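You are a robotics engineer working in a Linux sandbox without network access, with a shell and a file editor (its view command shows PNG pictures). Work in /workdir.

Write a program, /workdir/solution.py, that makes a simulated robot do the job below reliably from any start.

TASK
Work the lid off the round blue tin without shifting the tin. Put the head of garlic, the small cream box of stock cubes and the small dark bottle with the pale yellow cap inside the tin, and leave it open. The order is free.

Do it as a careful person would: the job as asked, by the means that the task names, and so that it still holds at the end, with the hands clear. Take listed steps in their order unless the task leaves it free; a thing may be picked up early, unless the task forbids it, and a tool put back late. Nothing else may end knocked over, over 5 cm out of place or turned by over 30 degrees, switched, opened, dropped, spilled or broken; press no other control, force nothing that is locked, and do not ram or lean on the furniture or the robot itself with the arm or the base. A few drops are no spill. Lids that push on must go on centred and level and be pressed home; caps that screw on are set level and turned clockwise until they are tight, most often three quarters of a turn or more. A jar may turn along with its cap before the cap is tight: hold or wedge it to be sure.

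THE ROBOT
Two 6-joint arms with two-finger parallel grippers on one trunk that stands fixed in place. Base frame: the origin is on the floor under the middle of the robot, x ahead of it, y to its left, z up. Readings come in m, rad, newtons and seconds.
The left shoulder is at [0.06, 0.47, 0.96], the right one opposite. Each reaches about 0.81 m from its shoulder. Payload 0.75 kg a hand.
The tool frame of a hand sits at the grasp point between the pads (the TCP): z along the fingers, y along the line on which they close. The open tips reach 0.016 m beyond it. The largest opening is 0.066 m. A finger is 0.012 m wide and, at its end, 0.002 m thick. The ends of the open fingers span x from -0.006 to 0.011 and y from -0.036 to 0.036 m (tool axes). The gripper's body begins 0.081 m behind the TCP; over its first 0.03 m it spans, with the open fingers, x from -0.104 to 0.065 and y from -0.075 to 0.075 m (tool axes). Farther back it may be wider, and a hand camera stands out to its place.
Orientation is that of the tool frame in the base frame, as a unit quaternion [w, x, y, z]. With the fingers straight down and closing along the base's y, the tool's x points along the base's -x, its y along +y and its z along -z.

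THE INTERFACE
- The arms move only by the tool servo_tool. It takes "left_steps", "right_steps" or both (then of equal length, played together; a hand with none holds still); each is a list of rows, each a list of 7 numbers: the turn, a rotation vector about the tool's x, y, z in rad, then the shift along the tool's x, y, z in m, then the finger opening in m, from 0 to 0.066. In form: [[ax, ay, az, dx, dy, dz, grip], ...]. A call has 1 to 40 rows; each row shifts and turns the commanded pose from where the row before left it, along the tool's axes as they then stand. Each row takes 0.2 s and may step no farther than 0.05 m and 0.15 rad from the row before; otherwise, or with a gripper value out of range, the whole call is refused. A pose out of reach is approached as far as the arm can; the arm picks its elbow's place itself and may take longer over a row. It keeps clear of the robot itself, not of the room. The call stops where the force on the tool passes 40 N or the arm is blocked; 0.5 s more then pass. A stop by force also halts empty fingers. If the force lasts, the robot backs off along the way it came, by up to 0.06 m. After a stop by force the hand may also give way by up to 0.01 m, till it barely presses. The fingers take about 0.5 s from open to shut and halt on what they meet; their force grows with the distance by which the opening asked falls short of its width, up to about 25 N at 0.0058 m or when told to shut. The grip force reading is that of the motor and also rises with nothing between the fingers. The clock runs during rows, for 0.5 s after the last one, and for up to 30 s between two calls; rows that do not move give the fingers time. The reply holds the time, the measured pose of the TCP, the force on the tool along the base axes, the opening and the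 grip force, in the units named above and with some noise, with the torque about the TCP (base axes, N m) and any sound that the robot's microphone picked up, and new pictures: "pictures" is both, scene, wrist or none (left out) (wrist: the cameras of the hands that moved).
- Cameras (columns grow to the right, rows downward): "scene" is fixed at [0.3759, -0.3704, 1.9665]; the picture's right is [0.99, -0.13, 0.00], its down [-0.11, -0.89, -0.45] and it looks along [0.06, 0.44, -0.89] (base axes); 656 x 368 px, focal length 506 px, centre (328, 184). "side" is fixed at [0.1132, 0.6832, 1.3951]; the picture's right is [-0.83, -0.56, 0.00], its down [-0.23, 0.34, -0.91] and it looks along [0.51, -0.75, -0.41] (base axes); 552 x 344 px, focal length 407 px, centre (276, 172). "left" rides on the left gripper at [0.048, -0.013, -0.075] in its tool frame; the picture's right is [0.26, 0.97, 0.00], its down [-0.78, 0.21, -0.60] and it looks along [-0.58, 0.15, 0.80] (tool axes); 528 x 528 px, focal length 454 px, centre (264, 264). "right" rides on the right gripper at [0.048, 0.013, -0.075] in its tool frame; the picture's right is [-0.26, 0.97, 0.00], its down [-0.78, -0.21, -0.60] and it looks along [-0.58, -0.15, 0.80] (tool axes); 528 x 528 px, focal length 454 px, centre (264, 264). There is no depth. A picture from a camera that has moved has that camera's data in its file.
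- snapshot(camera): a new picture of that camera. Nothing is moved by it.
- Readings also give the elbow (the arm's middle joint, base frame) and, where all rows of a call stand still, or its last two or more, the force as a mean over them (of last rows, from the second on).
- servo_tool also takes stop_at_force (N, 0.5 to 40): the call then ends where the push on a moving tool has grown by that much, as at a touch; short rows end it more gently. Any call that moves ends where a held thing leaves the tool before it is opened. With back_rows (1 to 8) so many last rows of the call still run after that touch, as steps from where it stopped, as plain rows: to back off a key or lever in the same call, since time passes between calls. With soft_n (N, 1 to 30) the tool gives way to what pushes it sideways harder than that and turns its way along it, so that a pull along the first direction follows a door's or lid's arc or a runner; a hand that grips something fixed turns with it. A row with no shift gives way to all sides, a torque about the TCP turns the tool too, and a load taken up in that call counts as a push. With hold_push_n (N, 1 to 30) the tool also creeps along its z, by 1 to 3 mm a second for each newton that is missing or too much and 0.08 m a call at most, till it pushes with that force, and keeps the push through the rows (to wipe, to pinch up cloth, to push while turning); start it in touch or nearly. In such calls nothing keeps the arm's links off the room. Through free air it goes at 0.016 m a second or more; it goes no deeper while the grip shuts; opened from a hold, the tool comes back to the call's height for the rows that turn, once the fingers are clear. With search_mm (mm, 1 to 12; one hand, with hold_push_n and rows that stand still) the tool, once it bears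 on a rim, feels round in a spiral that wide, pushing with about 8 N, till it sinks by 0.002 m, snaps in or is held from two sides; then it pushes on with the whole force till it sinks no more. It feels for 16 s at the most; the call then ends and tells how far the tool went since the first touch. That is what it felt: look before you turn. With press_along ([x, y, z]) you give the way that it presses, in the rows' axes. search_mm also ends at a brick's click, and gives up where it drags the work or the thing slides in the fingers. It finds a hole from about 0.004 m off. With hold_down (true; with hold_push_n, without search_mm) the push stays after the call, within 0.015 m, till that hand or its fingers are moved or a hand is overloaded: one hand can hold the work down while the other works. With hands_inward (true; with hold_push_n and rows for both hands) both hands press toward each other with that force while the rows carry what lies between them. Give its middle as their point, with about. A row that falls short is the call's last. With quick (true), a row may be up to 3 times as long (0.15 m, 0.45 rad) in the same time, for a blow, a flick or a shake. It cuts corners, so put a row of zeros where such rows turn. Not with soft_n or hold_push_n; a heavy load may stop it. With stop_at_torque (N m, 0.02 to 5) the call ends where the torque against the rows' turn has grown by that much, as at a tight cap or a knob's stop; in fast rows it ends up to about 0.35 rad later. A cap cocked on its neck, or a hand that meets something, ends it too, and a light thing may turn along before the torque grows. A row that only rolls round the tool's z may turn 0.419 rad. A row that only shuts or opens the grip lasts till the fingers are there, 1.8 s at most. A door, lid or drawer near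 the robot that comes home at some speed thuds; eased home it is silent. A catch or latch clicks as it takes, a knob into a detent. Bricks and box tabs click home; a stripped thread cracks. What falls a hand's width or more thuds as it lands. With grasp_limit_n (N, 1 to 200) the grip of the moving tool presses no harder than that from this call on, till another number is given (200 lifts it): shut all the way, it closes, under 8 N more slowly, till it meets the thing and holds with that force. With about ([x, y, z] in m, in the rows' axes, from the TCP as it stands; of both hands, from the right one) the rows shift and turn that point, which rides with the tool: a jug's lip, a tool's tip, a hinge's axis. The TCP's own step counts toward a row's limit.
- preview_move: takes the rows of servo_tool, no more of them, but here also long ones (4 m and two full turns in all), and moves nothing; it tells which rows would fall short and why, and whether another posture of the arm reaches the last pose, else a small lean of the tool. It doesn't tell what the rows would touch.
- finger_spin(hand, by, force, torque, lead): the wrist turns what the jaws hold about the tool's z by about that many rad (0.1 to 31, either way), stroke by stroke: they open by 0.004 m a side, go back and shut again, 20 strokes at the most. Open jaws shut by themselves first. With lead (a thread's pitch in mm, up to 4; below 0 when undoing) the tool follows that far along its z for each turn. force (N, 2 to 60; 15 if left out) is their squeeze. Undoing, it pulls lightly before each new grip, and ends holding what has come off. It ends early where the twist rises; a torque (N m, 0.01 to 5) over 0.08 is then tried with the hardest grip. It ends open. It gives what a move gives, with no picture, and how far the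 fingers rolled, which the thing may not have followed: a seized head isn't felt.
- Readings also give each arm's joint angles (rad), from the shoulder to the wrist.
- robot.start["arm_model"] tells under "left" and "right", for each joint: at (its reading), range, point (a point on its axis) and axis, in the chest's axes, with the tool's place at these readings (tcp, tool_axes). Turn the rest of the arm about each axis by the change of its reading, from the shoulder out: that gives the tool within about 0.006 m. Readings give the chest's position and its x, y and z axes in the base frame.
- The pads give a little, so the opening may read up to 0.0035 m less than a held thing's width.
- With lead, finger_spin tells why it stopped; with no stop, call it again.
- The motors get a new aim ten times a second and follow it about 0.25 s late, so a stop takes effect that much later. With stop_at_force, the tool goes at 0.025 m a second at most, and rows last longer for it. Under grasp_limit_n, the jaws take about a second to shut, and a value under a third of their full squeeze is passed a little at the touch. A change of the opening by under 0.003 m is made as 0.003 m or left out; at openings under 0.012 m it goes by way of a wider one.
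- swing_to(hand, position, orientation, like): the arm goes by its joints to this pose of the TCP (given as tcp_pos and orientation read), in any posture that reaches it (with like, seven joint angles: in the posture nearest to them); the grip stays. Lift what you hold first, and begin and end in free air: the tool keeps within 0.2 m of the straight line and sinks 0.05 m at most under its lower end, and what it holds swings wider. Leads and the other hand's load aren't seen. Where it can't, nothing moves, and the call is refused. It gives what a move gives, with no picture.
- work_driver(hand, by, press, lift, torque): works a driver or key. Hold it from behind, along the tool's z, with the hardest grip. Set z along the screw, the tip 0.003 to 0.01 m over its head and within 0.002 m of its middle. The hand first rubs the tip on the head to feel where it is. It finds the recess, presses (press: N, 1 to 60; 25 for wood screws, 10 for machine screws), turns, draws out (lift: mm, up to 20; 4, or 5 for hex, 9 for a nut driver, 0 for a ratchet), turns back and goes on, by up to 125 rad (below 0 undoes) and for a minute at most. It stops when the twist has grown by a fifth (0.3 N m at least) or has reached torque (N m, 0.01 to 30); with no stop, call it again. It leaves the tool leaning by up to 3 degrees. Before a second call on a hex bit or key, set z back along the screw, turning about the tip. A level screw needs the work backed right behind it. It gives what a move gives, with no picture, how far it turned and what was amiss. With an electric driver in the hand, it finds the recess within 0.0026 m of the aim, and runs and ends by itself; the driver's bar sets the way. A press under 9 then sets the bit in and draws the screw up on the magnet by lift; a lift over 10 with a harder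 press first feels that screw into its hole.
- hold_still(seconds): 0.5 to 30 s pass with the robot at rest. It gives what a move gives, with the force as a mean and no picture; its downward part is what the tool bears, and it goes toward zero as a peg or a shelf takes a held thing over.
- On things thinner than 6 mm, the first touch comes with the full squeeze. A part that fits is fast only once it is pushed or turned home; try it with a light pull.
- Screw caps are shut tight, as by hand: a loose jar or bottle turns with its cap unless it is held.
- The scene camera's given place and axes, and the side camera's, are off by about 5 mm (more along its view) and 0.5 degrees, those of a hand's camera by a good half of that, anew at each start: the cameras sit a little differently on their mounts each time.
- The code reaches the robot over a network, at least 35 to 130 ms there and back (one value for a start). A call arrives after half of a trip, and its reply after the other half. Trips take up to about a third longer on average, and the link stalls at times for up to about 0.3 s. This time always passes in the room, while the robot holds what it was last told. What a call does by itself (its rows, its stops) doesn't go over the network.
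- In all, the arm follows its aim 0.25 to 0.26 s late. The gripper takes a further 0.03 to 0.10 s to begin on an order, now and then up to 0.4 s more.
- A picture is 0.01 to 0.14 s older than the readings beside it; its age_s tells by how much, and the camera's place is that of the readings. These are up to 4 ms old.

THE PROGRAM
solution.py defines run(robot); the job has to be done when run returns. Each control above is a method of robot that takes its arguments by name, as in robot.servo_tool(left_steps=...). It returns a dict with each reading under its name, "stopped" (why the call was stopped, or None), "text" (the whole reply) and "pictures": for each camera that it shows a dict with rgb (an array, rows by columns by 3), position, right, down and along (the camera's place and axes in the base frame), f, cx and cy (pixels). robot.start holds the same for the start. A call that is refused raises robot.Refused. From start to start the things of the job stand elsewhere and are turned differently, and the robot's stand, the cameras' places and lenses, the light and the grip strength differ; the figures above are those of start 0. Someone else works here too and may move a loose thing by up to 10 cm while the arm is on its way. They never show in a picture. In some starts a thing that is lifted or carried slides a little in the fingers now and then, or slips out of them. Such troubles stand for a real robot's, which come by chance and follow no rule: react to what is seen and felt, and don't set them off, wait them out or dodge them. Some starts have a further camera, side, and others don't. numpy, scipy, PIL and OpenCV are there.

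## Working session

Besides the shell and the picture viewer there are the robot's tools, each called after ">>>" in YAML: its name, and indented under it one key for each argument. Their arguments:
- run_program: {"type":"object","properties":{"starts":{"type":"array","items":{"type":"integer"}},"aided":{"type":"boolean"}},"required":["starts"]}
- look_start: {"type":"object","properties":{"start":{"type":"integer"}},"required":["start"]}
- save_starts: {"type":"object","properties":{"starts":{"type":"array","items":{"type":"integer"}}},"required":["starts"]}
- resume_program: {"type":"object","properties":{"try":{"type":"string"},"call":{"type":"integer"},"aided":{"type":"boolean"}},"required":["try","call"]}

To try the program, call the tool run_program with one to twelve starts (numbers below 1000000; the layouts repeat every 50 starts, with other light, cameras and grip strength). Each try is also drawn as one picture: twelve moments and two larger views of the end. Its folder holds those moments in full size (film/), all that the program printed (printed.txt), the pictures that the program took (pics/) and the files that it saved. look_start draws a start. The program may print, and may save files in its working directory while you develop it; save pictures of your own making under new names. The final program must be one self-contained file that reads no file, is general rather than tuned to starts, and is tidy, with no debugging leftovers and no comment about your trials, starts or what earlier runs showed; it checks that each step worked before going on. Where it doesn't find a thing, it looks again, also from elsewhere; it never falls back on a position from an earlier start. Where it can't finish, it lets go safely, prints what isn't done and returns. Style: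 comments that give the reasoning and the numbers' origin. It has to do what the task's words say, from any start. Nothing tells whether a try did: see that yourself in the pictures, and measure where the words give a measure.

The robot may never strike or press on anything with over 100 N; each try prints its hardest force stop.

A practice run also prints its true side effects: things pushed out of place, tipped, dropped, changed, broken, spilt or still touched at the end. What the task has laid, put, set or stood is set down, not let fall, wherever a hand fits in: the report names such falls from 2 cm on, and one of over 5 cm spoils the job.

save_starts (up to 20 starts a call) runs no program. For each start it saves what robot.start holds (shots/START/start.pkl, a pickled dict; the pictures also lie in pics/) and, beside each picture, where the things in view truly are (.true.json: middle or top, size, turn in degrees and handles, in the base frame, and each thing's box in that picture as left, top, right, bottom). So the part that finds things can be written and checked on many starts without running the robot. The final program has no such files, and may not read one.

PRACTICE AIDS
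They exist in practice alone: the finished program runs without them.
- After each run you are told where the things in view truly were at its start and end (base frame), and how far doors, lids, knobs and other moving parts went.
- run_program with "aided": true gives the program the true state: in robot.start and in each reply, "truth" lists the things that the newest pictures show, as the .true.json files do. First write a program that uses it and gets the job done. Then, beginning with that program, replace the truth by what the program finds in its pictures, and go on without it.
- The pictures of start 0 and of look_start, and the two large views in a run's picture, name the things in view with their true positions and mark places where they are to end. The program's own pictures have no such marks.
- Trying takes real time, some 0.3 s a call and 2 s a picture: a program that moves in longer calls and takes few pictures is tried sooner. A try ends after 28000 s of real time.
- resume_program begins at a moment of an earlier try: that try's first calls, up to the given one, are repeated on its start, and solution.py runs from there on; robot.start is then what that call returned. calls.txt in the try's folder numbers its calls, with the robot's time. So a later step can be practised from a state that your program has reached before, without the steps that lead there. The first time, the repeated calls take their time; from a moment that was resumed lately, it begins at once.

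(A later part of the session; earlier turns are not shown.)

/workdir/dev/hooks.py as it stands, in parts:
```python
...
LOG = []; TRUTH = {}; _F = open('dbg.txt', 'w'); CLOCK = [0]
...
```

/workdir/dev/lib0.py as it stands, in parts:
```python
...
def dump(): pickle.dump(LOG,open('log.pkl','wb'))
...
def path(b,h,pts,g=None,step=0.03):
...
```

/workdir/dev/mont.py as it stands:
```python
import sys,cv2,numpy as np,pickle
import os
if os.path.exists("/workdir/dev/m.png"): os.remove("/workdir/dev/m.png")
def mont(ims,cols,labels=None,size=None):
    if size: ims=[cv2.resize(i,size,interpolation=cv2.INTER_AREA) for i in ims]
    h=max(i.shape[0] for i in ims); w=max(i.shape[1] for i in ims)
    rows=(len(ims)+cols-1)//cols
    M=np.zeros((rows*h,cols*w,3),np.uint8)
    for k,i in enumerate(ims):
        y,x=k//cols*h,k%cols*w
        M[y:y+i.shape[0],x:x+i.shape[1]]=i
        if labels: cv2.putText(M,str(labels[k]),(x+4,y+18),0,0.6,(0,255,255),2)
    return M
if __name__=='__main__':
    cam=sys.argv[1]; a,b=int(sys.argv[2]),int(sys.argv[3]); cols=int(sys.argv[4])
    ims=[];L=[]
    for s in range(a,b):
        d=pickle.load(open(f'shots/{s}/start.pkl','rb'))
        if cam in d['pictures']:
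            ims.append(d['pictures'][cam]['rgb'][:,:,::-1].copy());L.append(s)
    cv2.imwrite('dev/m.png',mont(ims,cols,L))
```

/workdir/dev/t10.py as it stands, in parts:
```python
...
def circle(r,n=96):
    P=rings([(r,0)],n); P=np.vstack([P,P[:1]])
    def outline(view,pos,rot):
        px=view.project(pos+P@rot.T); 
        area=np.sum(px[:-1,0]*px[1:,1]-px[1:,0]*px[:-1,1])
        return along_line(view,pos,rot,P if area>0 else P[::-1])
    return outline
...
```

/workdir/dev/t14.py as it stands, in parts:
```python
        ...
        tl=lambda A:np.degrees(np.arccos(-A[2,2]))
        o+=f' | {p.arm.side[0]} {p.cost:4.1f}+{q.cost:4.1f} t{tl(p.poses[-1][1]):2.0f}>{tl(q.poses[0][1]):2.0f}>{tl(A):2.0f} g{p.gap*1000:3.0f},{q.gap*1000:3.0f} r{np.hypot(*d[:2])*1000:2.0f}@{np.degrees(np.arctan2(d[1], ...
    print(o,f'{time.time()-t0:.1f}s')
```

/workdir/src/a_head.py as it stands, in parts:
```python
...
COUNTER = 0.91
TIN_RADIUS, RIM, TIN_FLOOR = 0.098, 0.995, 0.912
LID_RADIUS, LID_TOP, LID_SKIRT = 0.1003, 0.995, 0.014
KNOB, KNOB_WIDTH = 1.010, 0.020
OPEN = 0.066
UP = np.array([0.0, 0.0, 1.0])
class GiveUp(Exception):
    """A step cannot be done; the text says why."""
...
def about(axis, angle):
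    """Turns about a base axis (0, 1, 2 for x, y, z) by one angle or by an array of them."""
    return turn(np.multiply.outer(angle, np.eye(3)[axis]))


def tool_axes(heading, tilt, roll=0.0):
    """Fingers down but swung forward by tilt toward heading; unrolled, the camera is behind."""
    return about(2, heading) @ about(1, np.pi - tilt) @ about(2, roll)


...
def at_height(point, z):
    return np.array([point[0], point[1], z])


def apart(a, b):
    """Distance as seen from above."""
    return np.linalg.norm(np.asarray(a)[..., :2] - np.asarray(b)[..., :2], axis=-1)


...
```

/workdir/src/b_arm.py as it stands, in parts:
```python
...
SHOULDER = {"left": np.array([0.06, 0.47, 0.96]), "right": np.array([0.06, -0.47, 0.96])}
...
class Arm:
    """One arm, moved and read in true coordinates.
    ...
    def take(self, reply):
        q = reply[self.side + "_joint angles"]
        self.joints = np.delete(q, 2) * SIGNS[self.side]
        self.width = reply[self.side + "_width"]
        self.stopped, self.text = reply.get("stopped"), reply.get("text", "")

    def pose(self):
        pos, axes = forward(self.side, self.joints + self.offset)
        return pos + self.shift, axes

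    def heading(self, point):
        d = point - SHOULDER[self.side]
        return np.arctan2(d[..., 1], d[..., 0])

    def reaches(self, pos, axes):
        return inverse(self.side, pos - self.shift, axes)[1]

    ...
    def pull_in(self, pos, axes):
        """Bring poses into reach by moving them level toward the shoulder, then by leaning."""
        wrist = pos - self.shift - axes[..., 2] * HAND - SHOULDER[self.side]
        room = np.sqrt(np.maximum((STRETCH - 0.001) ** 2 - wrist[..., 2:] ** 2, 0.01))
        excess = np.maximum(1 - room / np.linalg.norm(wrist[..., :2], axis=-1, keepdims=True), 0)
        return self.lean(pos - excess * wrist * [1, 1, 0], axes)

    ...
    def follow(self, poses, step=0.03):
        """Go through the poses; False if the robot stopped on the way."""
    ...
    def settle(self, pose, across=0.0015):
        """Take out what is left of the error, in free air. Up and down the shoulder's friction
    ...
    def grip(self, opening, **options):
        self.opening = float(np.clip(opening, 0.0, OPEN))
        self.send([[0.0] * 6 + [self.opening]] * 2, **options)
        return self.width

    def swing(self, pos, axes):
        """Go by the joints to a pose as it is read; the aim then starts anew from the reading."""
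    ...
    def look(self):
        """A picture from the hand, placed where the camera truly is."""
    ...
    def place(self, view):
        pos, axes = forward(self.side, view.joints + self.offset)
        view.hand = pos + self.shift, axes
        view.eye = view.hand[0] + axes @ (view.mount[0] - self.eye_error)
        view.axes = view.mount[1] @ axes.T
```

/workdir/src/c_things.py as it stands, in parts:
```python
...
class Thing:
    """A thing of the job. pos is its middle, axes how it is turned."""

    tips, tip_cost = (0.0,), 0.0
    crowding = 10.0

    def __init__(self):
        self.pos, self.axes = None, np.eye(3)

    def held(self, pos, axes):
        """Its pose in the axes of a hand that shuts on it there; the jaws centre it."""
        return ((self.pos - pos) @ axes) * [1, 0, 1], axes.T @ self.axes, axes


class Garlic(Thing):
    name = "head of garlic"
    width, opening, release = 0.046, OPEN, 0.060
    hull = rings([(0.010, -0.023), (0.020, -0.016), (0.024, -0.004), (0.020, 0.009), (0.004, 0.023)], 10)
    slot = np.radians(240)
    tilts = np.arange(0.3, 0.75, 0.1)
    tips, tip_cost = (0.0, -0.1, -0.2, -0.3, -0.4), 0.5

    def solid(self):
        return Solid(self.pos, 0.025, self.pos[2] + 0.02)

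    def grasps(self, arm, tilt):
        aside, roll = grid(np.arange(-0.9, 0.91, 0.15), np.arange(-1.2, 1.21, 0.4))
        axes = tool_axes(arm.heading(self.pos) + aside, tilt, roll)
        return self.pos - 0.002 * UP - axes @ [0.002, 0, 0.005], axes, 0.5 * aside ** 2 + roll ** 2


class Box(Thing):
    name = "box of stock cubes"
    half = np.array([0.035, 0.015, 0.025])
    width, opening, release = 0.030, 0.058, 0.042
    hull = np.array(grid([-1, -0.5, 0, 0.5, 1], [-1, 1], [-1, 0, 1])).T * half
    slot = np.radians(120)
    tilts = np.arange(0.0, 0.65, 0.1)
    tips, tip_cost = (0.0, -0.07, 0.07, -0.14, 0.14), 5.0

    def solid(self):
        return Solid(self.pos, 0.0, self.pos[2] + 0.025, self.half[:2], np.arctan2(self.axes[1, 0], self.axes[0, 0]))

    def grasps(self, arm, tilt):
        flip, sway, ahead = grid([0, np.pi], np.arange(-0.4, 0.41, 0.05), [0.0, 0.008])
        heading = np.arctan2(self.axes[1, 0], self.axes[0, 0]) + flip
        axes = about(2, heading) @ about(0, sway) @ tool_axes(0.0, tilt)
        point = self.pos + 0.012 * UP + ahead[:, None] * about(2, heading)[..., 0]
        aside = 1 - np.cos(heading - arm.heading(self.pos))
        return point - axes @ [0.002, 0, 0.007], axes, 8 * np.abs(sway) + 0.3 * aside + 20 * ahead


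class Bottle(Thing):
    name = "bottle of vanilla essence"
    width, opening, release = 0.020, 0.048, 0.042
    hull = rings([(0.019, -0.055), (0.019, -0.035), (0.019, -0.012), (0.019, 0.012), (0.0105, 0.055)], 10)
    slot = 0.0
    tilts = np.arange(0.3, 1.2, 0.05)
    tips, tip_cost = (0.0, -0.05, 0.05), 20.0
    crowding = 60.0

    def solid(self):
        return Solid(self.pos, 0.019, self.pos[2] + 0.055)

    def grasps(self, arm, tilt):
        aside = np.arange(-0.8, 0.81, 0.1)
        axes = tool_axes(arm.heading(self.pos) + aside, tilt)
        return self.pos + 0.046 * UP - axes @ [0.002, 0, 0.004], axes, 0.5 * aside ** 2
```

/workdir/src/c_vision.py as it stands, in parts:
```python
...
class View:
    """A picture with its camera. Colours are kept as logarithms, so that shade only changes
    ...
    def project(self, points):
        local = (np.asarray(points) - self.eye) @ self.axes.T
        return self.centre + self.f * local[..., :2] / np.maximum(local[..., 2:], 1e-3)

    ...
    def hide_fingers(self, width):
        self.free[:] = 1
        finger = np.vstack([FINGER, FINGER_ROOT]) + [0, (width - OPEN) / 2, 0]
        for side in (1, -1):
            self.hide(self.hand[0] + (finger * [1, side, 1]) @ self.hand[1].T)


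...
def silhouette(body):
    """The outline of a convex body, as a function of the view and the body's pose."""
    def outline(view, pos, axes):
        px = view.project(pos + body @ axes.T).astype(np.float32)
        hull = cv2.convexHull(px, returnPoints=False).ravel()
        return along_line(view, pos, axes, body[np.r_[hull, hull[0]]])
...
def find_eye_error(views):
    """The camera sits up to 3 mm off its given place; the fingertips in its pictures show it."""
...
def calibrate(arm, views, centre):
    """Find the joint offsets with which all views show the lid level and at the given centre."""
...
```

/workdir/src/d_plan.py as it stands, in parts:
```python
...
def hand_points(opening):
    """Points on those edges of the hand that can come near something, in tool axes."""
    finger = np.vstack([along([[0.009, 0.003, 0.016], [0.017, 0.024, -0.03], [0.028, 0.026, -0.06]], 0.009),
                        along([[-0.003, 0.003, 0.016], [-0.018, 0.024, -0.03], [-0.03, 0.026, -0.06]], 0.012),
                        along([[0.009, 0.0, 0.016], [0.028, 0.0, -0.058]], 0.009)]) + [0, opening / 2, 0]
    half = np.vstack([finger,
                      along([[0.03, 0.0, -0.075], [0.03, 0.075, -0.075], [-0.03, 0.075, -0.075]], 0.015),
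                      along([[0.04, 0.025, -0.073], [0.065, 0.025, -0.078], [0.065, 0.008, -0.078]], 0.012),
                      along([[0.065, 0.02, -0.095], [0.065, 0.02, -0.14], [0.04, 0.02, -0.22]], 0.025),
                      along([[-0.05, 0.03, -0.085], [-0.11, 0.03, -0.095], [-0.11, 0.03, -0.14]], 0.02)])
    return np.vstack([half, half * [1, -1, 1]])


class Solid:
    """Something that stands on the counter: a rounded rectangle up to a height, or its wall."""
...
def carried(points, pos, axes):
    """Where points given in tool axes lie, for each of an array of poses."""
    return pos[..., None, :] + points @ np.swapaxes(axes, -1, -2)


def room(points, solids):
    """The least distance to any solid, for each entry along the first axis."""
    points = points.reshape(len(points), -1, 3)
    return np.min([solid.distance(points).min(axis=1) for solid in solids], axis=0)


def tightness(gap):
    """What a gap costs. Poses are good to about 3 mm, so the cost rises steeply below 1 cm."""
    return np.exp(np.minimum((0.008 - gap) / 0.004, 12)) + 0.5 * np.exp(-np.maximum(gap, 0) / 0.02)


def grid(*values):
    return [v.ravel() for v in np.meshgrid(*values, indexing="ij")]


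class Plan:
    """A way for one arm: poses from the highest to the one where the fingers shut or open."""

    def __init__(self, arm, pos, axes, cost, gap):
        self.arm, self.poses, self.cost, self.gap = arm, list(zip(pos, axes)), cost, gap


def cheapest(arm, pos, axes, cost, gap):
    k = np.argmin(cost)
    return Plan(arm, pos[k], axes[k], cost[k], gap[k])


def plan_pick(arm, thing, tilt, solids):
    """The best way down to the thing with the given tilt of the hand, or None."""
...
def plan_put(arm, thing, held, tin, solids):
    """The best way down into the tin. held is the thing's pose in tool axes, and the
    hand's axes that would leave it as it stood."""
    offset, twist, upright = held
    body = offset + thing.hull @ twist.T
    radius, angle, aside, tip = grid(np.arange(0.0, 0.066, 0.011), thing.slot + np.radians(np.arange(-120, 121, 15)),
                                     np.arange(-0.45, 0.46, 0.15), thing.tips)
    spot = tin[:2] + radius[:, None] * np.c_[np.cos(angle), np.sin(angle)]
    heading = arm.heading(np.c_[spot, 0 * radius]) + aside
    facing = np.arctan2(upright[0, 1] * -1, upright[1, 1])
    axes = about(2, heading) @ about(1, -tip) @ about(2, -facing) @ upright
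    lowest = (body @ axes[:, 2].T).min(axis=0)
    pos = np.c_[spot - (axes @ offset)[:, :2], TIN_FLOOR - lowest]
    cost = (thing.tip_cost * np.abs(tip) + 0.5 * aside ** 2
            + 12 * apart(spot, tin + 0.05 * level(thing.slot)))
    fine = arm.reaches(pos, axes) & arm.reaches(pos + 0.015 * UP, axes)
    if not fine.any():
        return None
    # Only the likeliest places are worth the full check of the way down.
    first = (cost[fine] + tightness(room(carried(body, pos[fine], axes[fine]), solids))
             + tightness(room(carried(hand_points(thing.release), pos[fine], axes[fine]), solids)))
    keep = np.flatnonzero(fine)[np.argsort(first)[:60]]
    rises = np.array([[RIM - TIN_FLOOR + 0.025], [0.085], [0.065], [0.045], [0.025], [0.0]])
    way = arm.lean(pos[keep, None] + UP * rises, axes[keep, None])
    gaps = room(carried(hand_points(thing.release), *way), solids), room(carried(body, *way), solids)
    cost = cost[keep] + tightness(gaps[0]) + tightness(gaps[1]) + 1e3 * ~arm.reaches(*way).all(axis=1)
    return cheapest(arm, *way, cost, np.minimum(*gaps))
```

```bash
cd /workdir; cat > dev/d2.py <<'EOF'
import pickle,sys,glob,os,time
exec(''.join(open(f'/workdir/src/{n}.py').read() for n in os.environ.get('PARTS','a_head b_arm c_vision d_plan c_things').split()))
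from mont import mont
np.set_printoptions(precision=4,suppress=True,linewidth=200)
def mm(x): return np.round(np.asarray(x)*1000,1)
class Stub:
    start={s+k:v for s in SHOULDER for k,v in (('_joint angles',[0,0,0,1,0,1,0]),('_width',.066))}
    def snapshot(s,camera): return {'pictures':{camera:s.pic}}
OLD=['006_start0','006_start1','006_start2']+[f'007_start{s}' for s in (5,8,11,14,17,18)]
def hand_view(arm,e):
    arm.robot.pic=e['pic']; arm.take(e['last']); return arm.look()
def load(r):
    L=pickle.load(open(f'runs/{r}/log.pkl','rb')); arms={s:Arm(Stub(),s) for s in SHOULDER}
    if 'truth' in L[0]:
        cf=f'runs/{r}/cal.pkl'
        for e in L: e['T']={o['name']:o for o in e['truth']}
        if not os.path.exists(cf):
            C={}
            for s,a in arms.items():
                E=[e for e in L if e['cam']==s and e['tag']=='tin far']; vs=[hand_view(a,e) for e in E]
                a.eye_error=find_eye_error(vs)
                for v in vs: a.place(v); v.hide_fingers(OPEN)
                calibrate(a,vs,at_height(E[0]['T']['biscuit tin']['centre'],LID_TOP)); C[s]=a.offset,a.shift,a.eye_error
            pickle.dump(C,open(cf,'wb'))
        C=pickle.load(open(cf,'rb'))
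        for e in L:
            if e['cam'] in arms: e['offset'],e['shift'],e['eye_error']=C[e['cam']]
    for e in L:
        e['run']=r
        if e['cam'] in arms:
            a=arms[e['cam']]; a.offset,a.shift,a.eye_error=e['offset'],e['shift'],e['eye_error']; e['v']=hand_view(a,e)
        else: e['v']=View(e['pic'])
    return L
def draw(view,im,outline,pos,rot,col=(0,255,0),k=1,o=(0,0),r=10):
    P,n=outline(view,pos,rot)
    for u in (view.project(pos+P@rot.T)-o+0.5)*k-0.5:
        if np.abs(u).max()<3000: cv2.circle(im,(int(u[0]*16),int(u[1]*16)),r,col,-1,cv2.LINE_AA,4)
def crop(v,p,size,out=240):
    """crop around a 3D point; size in metres"""
    c=v.project(p); d=(p-v.eye)@v.axes[2]; k=out/(size*v.f/d); o=c-out/k/2
    M=np.array([[k,0,(-o[0]+0.5)*k-0.5],[0,k,(-o[1]+0.5)*k-0.5]])
    f=lambda img:cv2.warpAffine(img,M,(out,out),flags=cv2.INTER_LINEAR)
    return f(v.rgb[:,:,::-1].copy()),k,o,f
def tpose(o): return np.array(o['centre'],float),about(2,np.radians(o['yaw']))
EOF
cat > dev/t15.py <<'EOF'
from d2 import *
out=[];lab=[]
for r in OLD[::2]+OLD[1:2]:
    L=load(r)
    for T,idx,size in ((Garlic,(20,21,22),0.09),(Bottle,(13,14,15),0.15),(Box,(10,11,12),0.12)):
        for i in idx:
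            e=L[i]; v=e['v']
            if T.name not in e['T']: out.append(np.zeros((220,220,3),np.uint8)); lab.append('-'); continue
            p,R=tpose(e['T'][T.name]); im,k,o,_=crop(v,p,size,220); draw(v,im,silhouette(T.hull),p,R,k=k,o=o); out.append(im); lab.append(r[9:]+':'+str(i))
cv2.imwrite('dev/m.png',mont(out,9,lab))
EOF
python dev/t15.py
```

```text
(no output)
```

View /workdir/dev/m.png

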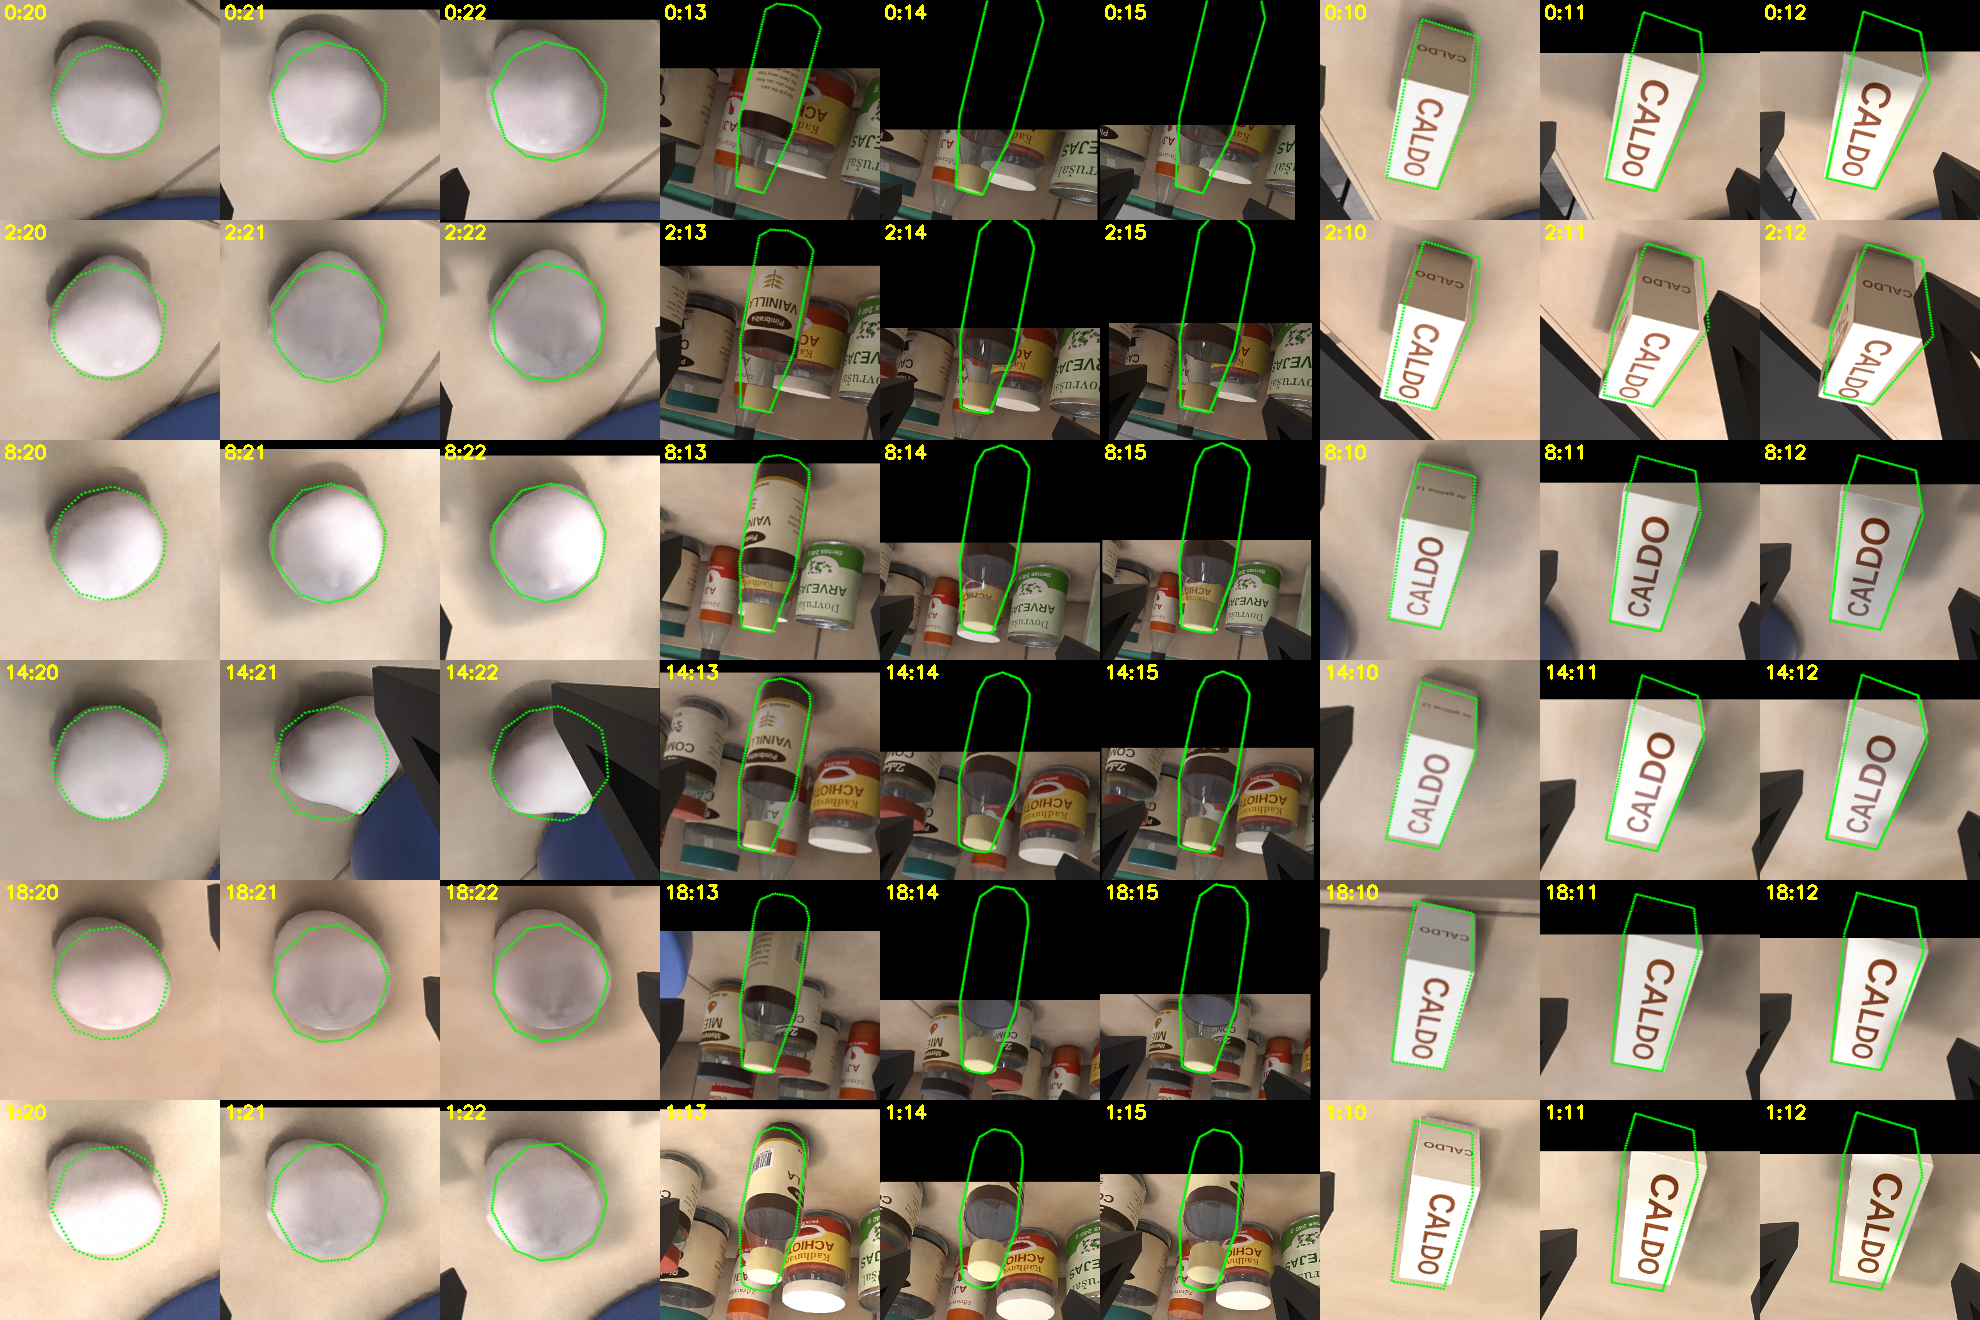

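```bash
cd /workdir/src; python - <<'EOF'
s=open('c_things.py').read()
s=s.replace("np.arange(-0.4, 0.41, 0.05), [0.0, 0.008])","np.arange(-0.4, 0.41, 0.05), [0.0, 0.008, 0.016])")
s=s.replace("point = self.pos + 0.012 * UP","point = self.pos + 0.017 * UP")
s=s.replace("return self.pos - 0.002 * UP - axes @ [0.002, 0, 0.005], axes, 0.5 * aside ** 2 + roll ** 2","return self.pos - 0.002 * UP - axes @ [0.002, 0, 0.009], axes, 0.5 * aside ** 2 + roll ** 2")
s=s.replace("width, opening, release = 0.046, OPEN, 0.060","width, opening, release, squeeze = 0.046, OPEN, 0.060, 14")
s=s.replace("width, opening, release = 0.030, 0.058, 0.042","width, opening, release, squeeze = 0.030, 0.058, 0.042, 12")
s=s.replace("width, opening, release = 0.020, 0.048, 0.042","width, opening, release, squeeze = 0.020, 0.048, 0.042, 200")
open('c_things.py','w').write(s)
EOF
cat > e_job.py <<'EOF'
# ----------------------------------------------------------------------------------- the job

TRAVEL = 1.09


def viewpoint(arm, point, distance, tilt=0.0, aside=0.0):
    """A pose from which the hand's camera sees the point in the free part of its picture,
    with the least tilt from the given one on that is in reach."""
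    side = np.sign(SHOULDER[arm.side][1])
    sight = np.array([0.048, -0.013 * side, -0.075]) + distance * np.array([-0.41, 0.105 * side, 0.906])
    axes = tool_axes(arm.heading(point) + aside, np.arange(tilt, 1.2, 0.03))
    pos = point - axes @ sight
    k = np.argmax(arm.reaches(pos, axes))
    return arm.pull_in(pos[k], axes[k])


def parking(arm):
    pos = np.array([0.27, np.sign(SHOULDER[arm.side][1]) * 0.52, 1.17])
    return pos, tool_axes(arm.heading(pos), 0.15)


def travel(arm, pose, height=TRAVEL, step=0.04):
    """Go to the pose; unless it is close by, go up first and cross at a safe height."""
    here = arm.pose()
    ends = [here, pose] if apart(here[0], pose[0]) > 0.02 else []
    way = [arm.pull_in(at_height(pos, height), axes) for pos, axes in ends if pos[2] < height - 0.005]
    return arm.follow(way + [pose], step)


def set_down(arm, pos, axes):
    """Lower the load in 5 mm steps to where it should touch. Forces drown in the joints'
    friction, but the arm is soft: at the touch the hand simply stays behind its command."""
    for above in (0.014, 0.009, 0.004, -0.001, -0.005):
        arm.follow([(pos + above * UP, axes)], 0.005)
        if arm.pose()[0][2] - (pos[2] + above) > 0.005:
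            break
    return arm.pose()[0][2] - pos[2]


class Job:
    def __init__(self, robot):
        self.robot = robot
        self.left, self.right = self.arms = Arm(robot, "left"), Arm(robot, "right")
        self.things = [Box(), Garlic(), Bottle()]
        self.tin = self.lid = None

    def solids(self, but=None):
        found = [thing.solid() for thing in self.things if thing is not but and thing.pos is not None]
        if self.lid is not None:
            found.append(Solid(self.lid, LID_RADIUS, self.lid[2] + 0.02))
        return found + [Solid(self.tin, TIN_RADIUS - 0.001, RIM, hollow=True)]

    def park(self, arm):
        travel(arm, parking(arm))

    def calibrate(self, arm):
        views = []
        for distance, tilt, aside in ((0.26, 0.3, 0.45), (0.26, 0.3, -0.45), (0.27, 0.0, 0.0)):
            travel(arm, viewpoint(arm, self.tin, distance, tilt, aside))
            views.append(arm.look())
        arm.eye_error = find_eye_error(views)
        for view in views:
            arm.place(view)
            view.hide_fingers(arm.width)
        if not calibrate(arm, views, self.tin):
            raise GiveUp("no calibration")

    def open_tin(self):
        arm = self.left
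        knob = at_height(self.tin, KNOB)
        axes = tool_axes(arm.heading(knob), np.arange(0.2, 1.2, 0.02))
        axes = axes[np.argmax(arm.reaches(knob - axes @ [0.002, 0, 0.007] + 0.035 * UP, axes))]
        pos = knob - axes @ [0.002, 0, 0.007]
        above = pos - 0.03 * axes[:, 2] + 0.01 * UP, axes
        travel(arm, above)
        arm.settle(above)
        arm.look()
        arm.follow([(pos, axes)], 0.01)
        arm.settle((pos, axes), 0.001)
        arm.grip(0.0, grasp_limit_n=200)
        pos = arm.pose()[0]
        arm.follow([(pos + 0.03 * UP, axes)], 0.003)
        top = arm.pull_in(pos + 0.075 * UP, axes)
        arm.follow([top], 0.02)
        self.robot.snapshot(camera="scene")
        print('lid', arm.width, [mm(np.array(TRUTH[n]['centre']) - self.tin) for n in ('biscuit tin', 'lid') if n in TRUTH])
        spot = self.tin + [0.04, 0.50, COUNTER - (LID_TOP - LID_SKIRT)]
        axes = about(2, arm.heading(spot) - arm.heading(knob)) @ axes
        pos = at_height(spot, pos[2] + spot[2] - LID_TOP) - (axes @ [0.002, 0, 0.007]) * [1, 1, 0]
        arm.follow([(at_height(pos, top[0][2]), axes), (pos + 0.02 * UP, axes)])
        arm.settle((pos + 0.02 * UP, axes))
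        print('lid down', mm(set_down(arm, pos, axes)), arm.width)
        arm.grip(0.05)
        arm.follow([(pos + 0.06 * UP, axes)], 0.02)
        arm.grip(OPEN)
        self.lid = spot

    def choose(self, thing, arms):
        best, solids = None, self.solids(thing)
        for arm in arms:
            for tilt in thing.tilts:
                pick = plan_pick(arm, thing, tilt, solids)
                if pick is None or (best is not None and pick.cost > best.cost):
                    continue
                put = plan_put(arm, thing, thing.held(*pick.poses[-1]), self.tin, solids)
                if put is not None:
                    pick.cost += put.cost
                    if best is None or pick.cost < best.cost:
                        best = pick
        return best

    def see(self, thing, view):
        o = LOG[-1]['T'].get(thing.name)
        if o is None: return False
        thing.pos, thing.axes = np.array(o['centre'], float), about(2, np.radians(o['yaw']))
        if o['tilt'] > 20 and thing.name != Garlic.name: raise GiveUp('tilted ' + str(o))
        return True

    def bring(self, thing):
        for attempt in range(4):
            self.see(thing, self.robot.snapshot(camera="scene"))
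            if apart(thing.pos, self.tin) < 0.09: return
            arm = min(self.arms, key=lambda a: apart(thing.pos, SHOULDER[a.side]) - 0.05 * (a is self.left))
            for other in self.arms:
                if other is not arm and apart(other.pose()[0], parking(other)[0]) > 0.05:
                    self.park(other)
            arm.opening = OPEN
            travel(arm, viewpoint(arm, thing.pos, 0.25))
            was = thing.pos
            if not self.see(thing, arm.look()): continue
            if apart(was, thing.pos) > 0.005: print('MOVED before far look', thing.name)
            pick = self.choose(thing, [arm])
            travel(arm, pick.poses[0])
            arm.settle(pick.poses[0])
            was = thing.pos
            if not self.see(thing, arm.look()) or apart(was, thing.pos) > 0.005:
                print('MOVED before near look', thing.name); continue
            arm.opening = thing.opening
            arm.follow(pick.poses[1:], 0.015)
            arm.settle(pick.poses[-1])
            arm.grip(0.0, grasp_limit_n=thing.squeeze)
            pos, axes = arm.pose()
            held = thing.held(pos, axes); w0 = arm.width
            arm.follow([arm.pull_in(pos + h * UP, axes) for h in (0.012, 0.03, 0.06, 0.09, 0.12)], 0.02)
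            arm.look()
            put = plan_put(arm, thing, held, self.tin, self.solids(thing))
            ok = arm.width > thing.width - 0.008 and arm.follow([put.poses[0]])
            if not ok or arm.width < thing.width - 0.008:
                print('LOST', thing.name, w0, arm.width); arm.grip(OPEN); self.park(arm); continue
            arm.settle(put.poses[0])
            arm.look()
            o = TRUTH[thing.name]; P, A = arm.pose(); slid = (np.array(o['centre']) - P) @ A - held[0]
            pos, axes = put.poses[-1]
            arm.follow(put.poses[1:-1], 0.015)
            arm.settle(put.poses[-2])
            down = set_down(arm, pos, axes)
            arm.look(); z = TRUTH[thing.name]['centre'][2]
            w1 = arm.width
            arm.grip(thing.release)
            arm.follow(put.poses[-2::-1], 0.015)
            arm.opening = OPEN
            travel(arm, viewpoint(arm, self.tin, 0.25))
            self.see(thing, arm.look()); o = TRUTH[thing.name]
            print(thing.name[:6], 'w', w0, w1, 'gaps', mm([pick.gap, put.gap]), 'slid', mm(slid), 'down', mm(down), 'z', z, o['centre'][2], 'tilt', o['tilt'], 'off', mm(thing.pos - pos - axes @ held[0]))
            return

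    def do(self):
        for arm in self.arms:
            arm.swing(*parking(arm))
        self.robot.snapshot(camera="scene")
        self.tin = at_height((TRUTH.get('biscuit tin') or TRUTH['lid'])['centre'], LID_TOP)
        for thing in self.things:
            self.see(thing, None)
        self.calibrate(self.right)
        self.park(self.right)
        self.calibrate(self.left)
        self.open_tin()
        for thing in self.things:
            self.bring(thing)
        for arm in self.arms:
            self.park(arm)
        self.robot.snapshot(camera="scene")


def run(robot):
    try:
        Job(robot).do()
    except GiveUp as why:
        print("Not done:", why)
EOF
cat > /workdir/dev/build.sh <<'EOF'
#!/bin/bash
cd /workdir
cat src/a_head.py src/b_arm.py src/c_vision.py src/c_things.py src/d_plan.py src/e_job.py > solution.py
[ "$1" = final ] || cat dev/hooks.py >> solution.py
(cd /tmp && python -c "exec(open('/workdir/solution.py').read())") && wc -l solution.py
EOF
chmod +x /workdir/dev/build.sh; cd /workdir; dev/build.sh; python dev/t14.py | cut -c1-150 | head -8
```

```text
 0 | l  0.9+ 0.6 t11>23>11 g 36, 25 r22@ 135 | l  0.5+ 2.4 t40>39>34 g 15,  8 r55@ -60 | l  0.0+ 1.2 t63>63>63 g 86, 11 r55@   0 1.1s
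 1 | l  0.7+ 0.7 t17>17>17 g 35, 20 r22@ 135 | l  0.5+ 1.6 t40>23>23 g 15, 15 r55@ -45 | l  0.0+ 0.9 t40>40>40 g 82, 18 r55@  30 2.1s
 2 | l  0.7+ 4.7 t29>47>37 g 35,  4 r11@ 120 | r  0.8+ 2.7 t17> 6> 6 g 16,  7 r44@-135 | l  0.0+ 1.1 t60>63>60 g 91, 14 r55@  30 0.9s
 3 | l  0.5+ 2.7 t23>41>31 g 35,  7 r22@ 120 | r  0.4+ 3.7 t40>31>23 g 15,  7 r55@  -0 | l  0.0+ 1.6 t57>68>57 g 72, 11 r44@ -75 1.1s
 4 | l  0.6+ 0.6 t11>11>11 g 36, 25 r22@ 135 | r  0.4+ 9.1 t40>34>34 g 15, -0 r55@-120 | l  0.1+ 0.6 t49>49>49 g 47, 18 r55@   0 1.9s
 5 | l  0.8+ 0.9 t23>35>23 g 25, 14 r22@ 135 | r  0.9+ 2.7 t17> 2> 6 g 16,  7 r44@-135 | l  0.1+ 0.6 t52>58>52 g 39, 18 r55@   0 1.4s
 6 | l  0.7+ 0.9 t23>35>23 g 35, 14 r22@ 135 | r  0.8+ 2.6 t17> 2> 6 g 16,  7 r44@-135 | l  0.0+ 0.6 t52>57>52 g 71, 18 r55@   0 1.4s
 7 | l  1.1+ 0.6 t11>11>11 g 23, 25 r22@ 135 | r  0.4+ 9.2 t40>34>34 g 15, -0 r55@-120 | l  0.0+ 0.6 t54>54>54 g 75, 18 r55@   0 2.1sTraceback (most recent call last):
  File "<string>", line 1, in <module>
    exec(open('/workdir/solution.py').read())
    ~~~~^^^^^^^^^^^^^^^^^^^^^^^^^^^^^^^^^^^^^
  File "<string>", line 488, in <module>
  File "<string>", line 492, in Box
NameError: name 'grid' is not defined
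```

>>> run_program:
  starts: [0,5,10]
  aided: true

```text
start 0: the program crashed; ended at 0 s after 0 calls; force stops 0; side effects: none; picture: runs/010_start0/film.png
truly, at the start (base frame, m): biscuit tin middle [0.49, 0.03, 0.952], turned -90.0 degrees; bottle of vanilla essence middle [0.748, 0.17, 0.965], turned 18.0 degrees; head of garlic middle [0.371, -0.126, 0.933], turned 113.0 degrees; box of stock cubes middle [0.407, 0.257, 0.935], turned -114.0 degrees; lid middle [0.49, 0.03, 0.998], turned -90.0 degrees; rice cooker lever middle [0.533, -0.362, 0.974], slid to -0.0 (shut 0.0, open 0.016); rice cooker lid middle [0.69, -0.34, 1.135], turned -90.0 degrees; rice cooker pot middle [0.69, -0.34, 1.033], turned -90.0 degrees; rice cooker middle [0.684, -0.341, 1.005], turned -82.0 degrees
truly, at the end (base frame, m): biscuit tin middle [0.49, 0.03, 0.952], turned -90.0 degrees; bottle of vanilla essence middle [0.748, 0.17, 0.965], turned 18.0 degrees; head of garlic middle [0.371, -0.126, 0.933], turned 113.0 degrees; box of stock cubes middle [0.407, 0.257, 0.935], turned -114.0 degrees; lid middle [0.49, 0.03, 0.998], turned -90.0 degrees; rice cooker lever middle [0.533, -0.362, 0.974], slid to -0.0 (shut 0.0, open 0.016); rice cooker lid middle [0.69, -0.34, 1.135], turned -90.0 degrees; rice cooker pot middle [0.69, -0.34, 1.033], turned -90.0 degrees; rice cooker middle [0.684, -0.341, 1.005], turned -82.0 degrees
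truly, parts that move: rice cooker lever slides from 0 (shut) to 16 (open) mm: -0 at the start, -0 to -0 on the way, -0 at the end
Traceback (most recent call last):
  File "solution.py", line 488, in <module>
    class Box(Thing):
  File "solution.py", line 492, in Box
    hull = np.array(grid([-1, -0.5, 0, 0.5, 1], [-1, 1], [-1, 0, 1])).T * half
                    ^^^^
NameError: name 'grid' is not defined

start 5: the program crashed; ended at 0 s after 0 calls; force stops 0; side effects: none; picture: runs/010_start5/film.png
truly, at the start (base frame, m): biscuit tin middle [0.44, -0.07, 0.952], turned -90.0 degrees; bottle of vanilla essence middle [0.601, 0.017, 0.965], turned -36.0 degrees; head of garlic middle [0.342, -0.326, 0.933], turned 54.0 degrees; box of stock cubes middle [0.439, 0.135, 0.935], turned -151.0 degrees; lid middle [0.44, -0.07, 0.998], turned -90.0 degrees; rice cooker lever middle [0.483, -0.462, 0.974], slid to -0.0 (shut 0.0, open 0.016)
truly, at the end (base frame, m): biscuit tin middle [0.44, -0.07, 0.952], turned -90.0 degrees; bottle of vanilla essence middle [0.601, 0.017, 0.965], turned -36.0 degrees; head of garlic middle [0.342, -0.326, 0.933], turned 54.0 degrees; box of stock cubes middle [0.439, 0.135, 0.935], turned -151.0 degrees; lid middle [0.44, -0.07, 0.998], turned -90.0 degrees; rice cooker lever middle [0.483, -0.462, 0.974], slid to -0.0 (shut 0.0, open 0.016)
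truly, parts that move: rice cooker lever slides from 0 (shut) to 16 (open) mm: -0 at the start, -0 to -0 on the way, -0 at the end
Traceback (most recent call last):
  File "solution.py", line 488, in <module>
    class Box(Thing):
  File "solution.py", line 492, in Box
    hull = np.array(grid([-1, -0.5, 0, 0.5, 1], [-1, 1], [-1, 0, 1])).T * half
                    ^^^^
NameError: name 'grid' is not defined

start 10: the program crashed; ended at 0 s after 0 calls; force stops 0; side effects: none; picture: runs/010_start10/film.png
truly, at the start (base frame, m): biscuit tin middle [0.49, -0.07, 0.952], turned -90.0 degrees; bottle of vanilla essence middle [0.673, 0.055, 0.965], turned -91.0 degrees; head of garlic middle [0.362, -0.237, 0.933], turned 173.0 degrees; box of stock cubes middle [0.495, 0.258, 0.935], turned 98.0 degrees; lid middle [0.49, -0.07, 0.998], turned -90.0 degrees
truly, at the end (base frame, m): biscuit tin middle [0.49, -0.07, 0.952], turned -90.0 degrees; bottle of vanilla essence middle [0.673, 0.055, 0.965], turned -91.0 degrees; head of garlic middle [0.362, -0.237, 0.933], turned 173.0 degrees; box of stock cubes middle [0.495, 0.258, 0.935], turned 98.0 degrees; lid middle [0.49, -0.07, 0.998], turned -90.0 degrees
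Traceback (most recent call last):
  File "solution.py", line 488, in <module>
    class Box(Thing):
  File "solution.py", line 492, in Box
    hull = np.array(grid([-1, -0.5, 0, 0.5, 1], [-1, 1], [-1, 0, 1])).T * half
                    ^^^^
NameError: name 'grid' is not defined
```

```bash
cd /workdir/src; python - <<'EOF'
s=open('d_plan.py').read()
a=s.index('def grid(');b=s.index('class Plan:')
g=s[a:b]; s=s[:a]+s[b:]
s=s.replace("[0.017, 0.024, -0.03], [0.028, 0.026, -0.06]","[0.019, 0.019, -0.035], [0.028, 0.019, -0.06]").replace("[-0.018, 0.024, -0.03], [-0.03, 0.026, -0.06]","[-0.019, 0.019, -0.035], [-0.03, 0.019, -0.06]")
s=s.replace('''    radius, angle, aside, tip = grid(np.arange(0.0, 0.066, 0.011), thing.slot + np.radians(np.arange(-120, 121, 15)),
                                     np.arange(-0.45, 0.46, 0.15), thing.tips)''','''    radius, angle, aside, tip, short = grid(np.arange(0.0, 0.06, 0.011), thing.slot + np.radians(np.arange(-120, 121, 15)),
                                            np.arange(-0.4, 0.41, 0.2), thing.tips, thing.shorts)''')
s=s.replace("TIN_FLOOR - lowest]","TIN_FLOOR - lowest + short]").replace("0.5 * aside ** 2\n","0.5 * aside ** 2 + 250 * short\n")
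s=s.replace('''    # Only the likeliest places are worth the full check of the way down.
    first = (cost[fine] + tightness(room(carried(body, pos[fine], axes[fine]), solids))
             + tightness(room(carried(hand_points(thing.release), pos[fine], axes[fine]), solids)))
    keep = np.flatnonzero(fine)[np.argsort(first)[:60]]''','''    # Only the likeliest places are worth the full check of the way down.
    keep, first = np.flatnonzero(fine), cost[fine]
    for points, count in ((body, 2500), (hand_points(thing.release), 60)):
        first = first + tightness(room(carried(points, pos[keep], axes[keep]), solids))
        order = np.argsort(first)[:count]
        keep, first = keep[order], first[order]''')
s=s.replace("[[RIM - TIN_FLOOR + 0.025], [0.085], [0.065], [0.045], [0.025], [0.0]]","[[RIM - TIN_FLOOR + 0.025], [0.085], [0.06], [0.04], [0.02], [0.0]]")
s=s.replace("    return cheapest(arm, *way, cost, np.minimum(*gaps))","    plan = cheapest(arm, *way, cost, np.minimum(*gaps))\n    plan.short = short[keep[np.argmin(cost)]]\n    return plan")
open('d_plan.py','w').write(s)
open('a_head.py','a').write(g.replace('def grid(*values):\n','def grid(*values):\n    """All combinations of the values, as one flat array for each."""\n'))
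s=open('c_things.py').read()
s=s.replace("tips, tip_cost = (0.0,), 0.0","tips, tip_cost, shorts = (0.0,), 0.0, (0.0,)").replace("OPEN, 0.060, 14","OPEN, 0.057, 14")
s=s.replace("tips, tip_cost = (0.0, -0.1, -0.2, -0.3, -0.4), 0.5","tips, tip_cost, shorts = (0.0, -0.1, -0.2, -0.3, -0.4), 0.5, (0.0, 0.005, 0.01)")
s=s.replace("tips, tip_cost = (0.0, -0.07, 0.07, -0.14, 0.14), 5.0","tips, tip_cost, shorts = (0.0, -0.07, 0.07, -0.14, 0.14), 5.0, (0.0, 0.005)")
open('c_things.py','w').write(s)
EOF
cd /workdir; sed -i 's/r{np.hypot(\*d\[:2\])/s{q.short*1000:2.0f} r{np.hypot(*d[:2])/' dev/t14.py; dev/build.sh; python dev/t14.py | cut -c1-160
```

```text
886 solution.py
 0 | l  0.9+ 0.6 t11>23>11 g 36, 28 s 0 r22@ 135 | l  0.5+ 2.4 t40>39>34 g 15,  8 s 0 r55@ -60 | l  0.0+ 1.2 t63>63>63 g 86, 11 s 0 r55@   0 1.1s
 1 | l  0.7+ 0.6 t17>17>17 g 35, 23 s 0 r22@ 135 | l  0.5+ 1.6 t40>23>23 g 15, 15 s 0 r55@ -60 | l  0.0+ 0.7 t52>52>52 g 71, 19 s 0 r55@  15 1.8s
 2 | l  0.5+ 3.6 t34>45>34 g 35,  4 s 0 r22@ 120 | r  0.8+ 2.2 t17> 6> 6 g 16,  8 s 0 r44@-135 | l  0.0+ 1.1 t60>65>60 g 91, 15 s 0 r55@  30 0.8s
 3 | l  0.5+ 2.3 t23>43>31 g 35,  9 s 0 r22@ 120 | r  0.8+ 2.2 t17> 5> 6 g 16,  8 s 0 r55@-135 | l  0.0+ 0.9 t60>67>60 g 80, 14 s 0 r55@   0 0.9s
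 4 | l  0.5+ 0.6 t17>17>17 g 35, 23 s 0 r22@ 135 | r  0.4+ 7.7 t40>34>34 g 15,  0 s 0 r55@-135 | l  0.0+ 0.6 t43>43>43 g 55, 18 s 0 r55@   0 1.5s
 5 | l  0.8+ 0.8 t23>33>23 g 25, 16 s 0 r22@ 120 | r  0.9+ 1.8 t17> 2> 6 g 16,  9 s 0 r44@-135 | l  0.1+ 0.7 t54>61>54 g 39, 17 s 0 r55@ -15 1.2s
 6 | l  0.7+ 0.8 t23>33>23 g 35, 16 s 0 r22@ 120 | r  0.8+ 1.9 t17> 2> 6 g 16,  9 s 0 r44@-135 | l  0.0+ 0.7 t52>57>52 g 71, 16 s 0 r55@   0 1.2s
 7 | l  1.1+ 0.6 t11>11>11 g 25, 28 s 0 r22@ 135 | r  0.4+ 7.7 t40>34>34 g 15,  0 s 0 r55@-135 | l  0.0+ 0.6 t52>52>52 g 77, 18 s 0 r55@   0 1.5s
 8 | l  0.3+ 1.7 t34>41>30 g 35, 10 s 0 r22@ 135 | r  0.5+ 8.8 t34>29>29 g 15, -0 s 0 r55@-120 | l  0.0+ 0.8 t60>67>60 g 91, 16 s 0 r55@   0 0.7s
 9 | l  0.7+ 0.8 t23>33>23 g 35, 16 s 0 r22@ 120 | r  0.8+ 1.9 t17> 2> 6 g 16,  8 s 0 r44@-135 | l  0.0+ 0.7 t52>57>52 g 92, 16 s 0 r55@   0 1.2s
10 | l  0.7+ 2.3 t23>43>31 g 35,  9 s 0 r22@ 120 | r  0.8+ 2.2 t17> 5> 6 g 16,  8 s 0 r55@-135 | l  0.0+ 0.9 t60>67>60 g 51, 14 s 0 r55@   0 0.8s
11 | l  9.9+ 1.7 t20>29>22 g  1, 15 s 0 r33@ 105 | r  0.8+ 1.5 t17> 9> 0 g 16, 12 s 0 r44@-120 | l  0.2+ 0.5 t46>46>46 g 23, 19 s 0 r55@   0 1.4s
12 | l  0.6+ 0.8 t23>33>23 g 35, 16 s 0 r22@ 120 | r  0.7+ 3.9 t29>16> 6 g 16,  7 s 0 r44@-135 | l  0.0+ 0.6 t52>55>52 g 77, 17 s 0 r55@   0 1.2s
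13 | l  0.8+ 0.6 t11>11>11 g 29, 28 s 0 r22@ 135 | l  4.6+ 1.6 t40>23>23 g  2, 15 s 0 r55@ -60 | l  0.0+ 0.7 t43>43>43 g 53, 18 s 0 r55@  15 1.9s
14 | l  0.6+ 0.6 t17>24>17 g 35, 22 s 0 r22@ 120 | r  0.8+ 1.8 t17> 7> 6 g 16,  9 s 0 r55@-120 | l  0.0+ 0.7 t52>52>52 g 71, 15 s 0 r55@   0 1.2s
15 | l  0.7+ 0.6 t17>17>17 g 35, 23 s 0 r22@ 135 | r  0.4+ 7.7 t40>34>34 g 15,  0 s 0 r55@-135 | l  0.0+ 0.6 t43>43>43 g 64, 18 s 0 r55@   0 1.6s
16 | l  0.6+ 0.6 t17>17>17 g 35, 22 s 0 r22@ 135 | r  0.6+ 7.3 t29>20>11 g 16,  5 s10 r44@-135 | l  0.0+ 0.6 t46>46>46 g 52, 19 s 0 r55@   0 1.4s
17 | l  0.6+ 0.6 t17>24>17 g 35, 22 s 0 r22@ 120 | r  1.0+ 1.9 t17> 7> 6 g 15,  9 s 0 r55@-120 | l  0.1+ 0.7 t52>52>52 g 32, 17 s 0 r55@ -15 1.2s
18 | l  0.5+ 0.8 t23>33>23 g 35, 16 s 0 r22@ 120 | r  0.7+ 3.9 t23>16> 6 g 16,  6 s 0 r44@-135 | l  0.2+ 0.6 t52>57>52 g 24, 18 s 0 r55@   0 1.0s
19 | l  0.5+ 0.6 t17>17>17 g 35, 22 s 0 r22@ 135 | r  0.8+ 7.2 t29>20>11 g 16,  2 s 0 r44@-105 | l  0.0+ 0.6 t46>46>46 g 92, 19 s 0 r55@   0 1.6s
 x | l  2.0+ 6.7 t36>52>44 g 28,  2 s 0 r22@ 150 | r  1.0+ 1.9 t17> 4> 6 g 16,  9 s 0 r55@-120 | l  0.1+ 1.2 t63>66>63 g 44, 14 s 0 r55@  45 0.7s
 y | l  2.0+ 0.7 t14>24>14 g 25, 20 s 0 r22@ 150 | r  0.5+ 7.8 t40>41>34 g 15,  0 s 0 r55@-120 | l  0.0+ 0.5 t49>49>49 g 53, 19 s 0 r55@   0 0.8s
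```

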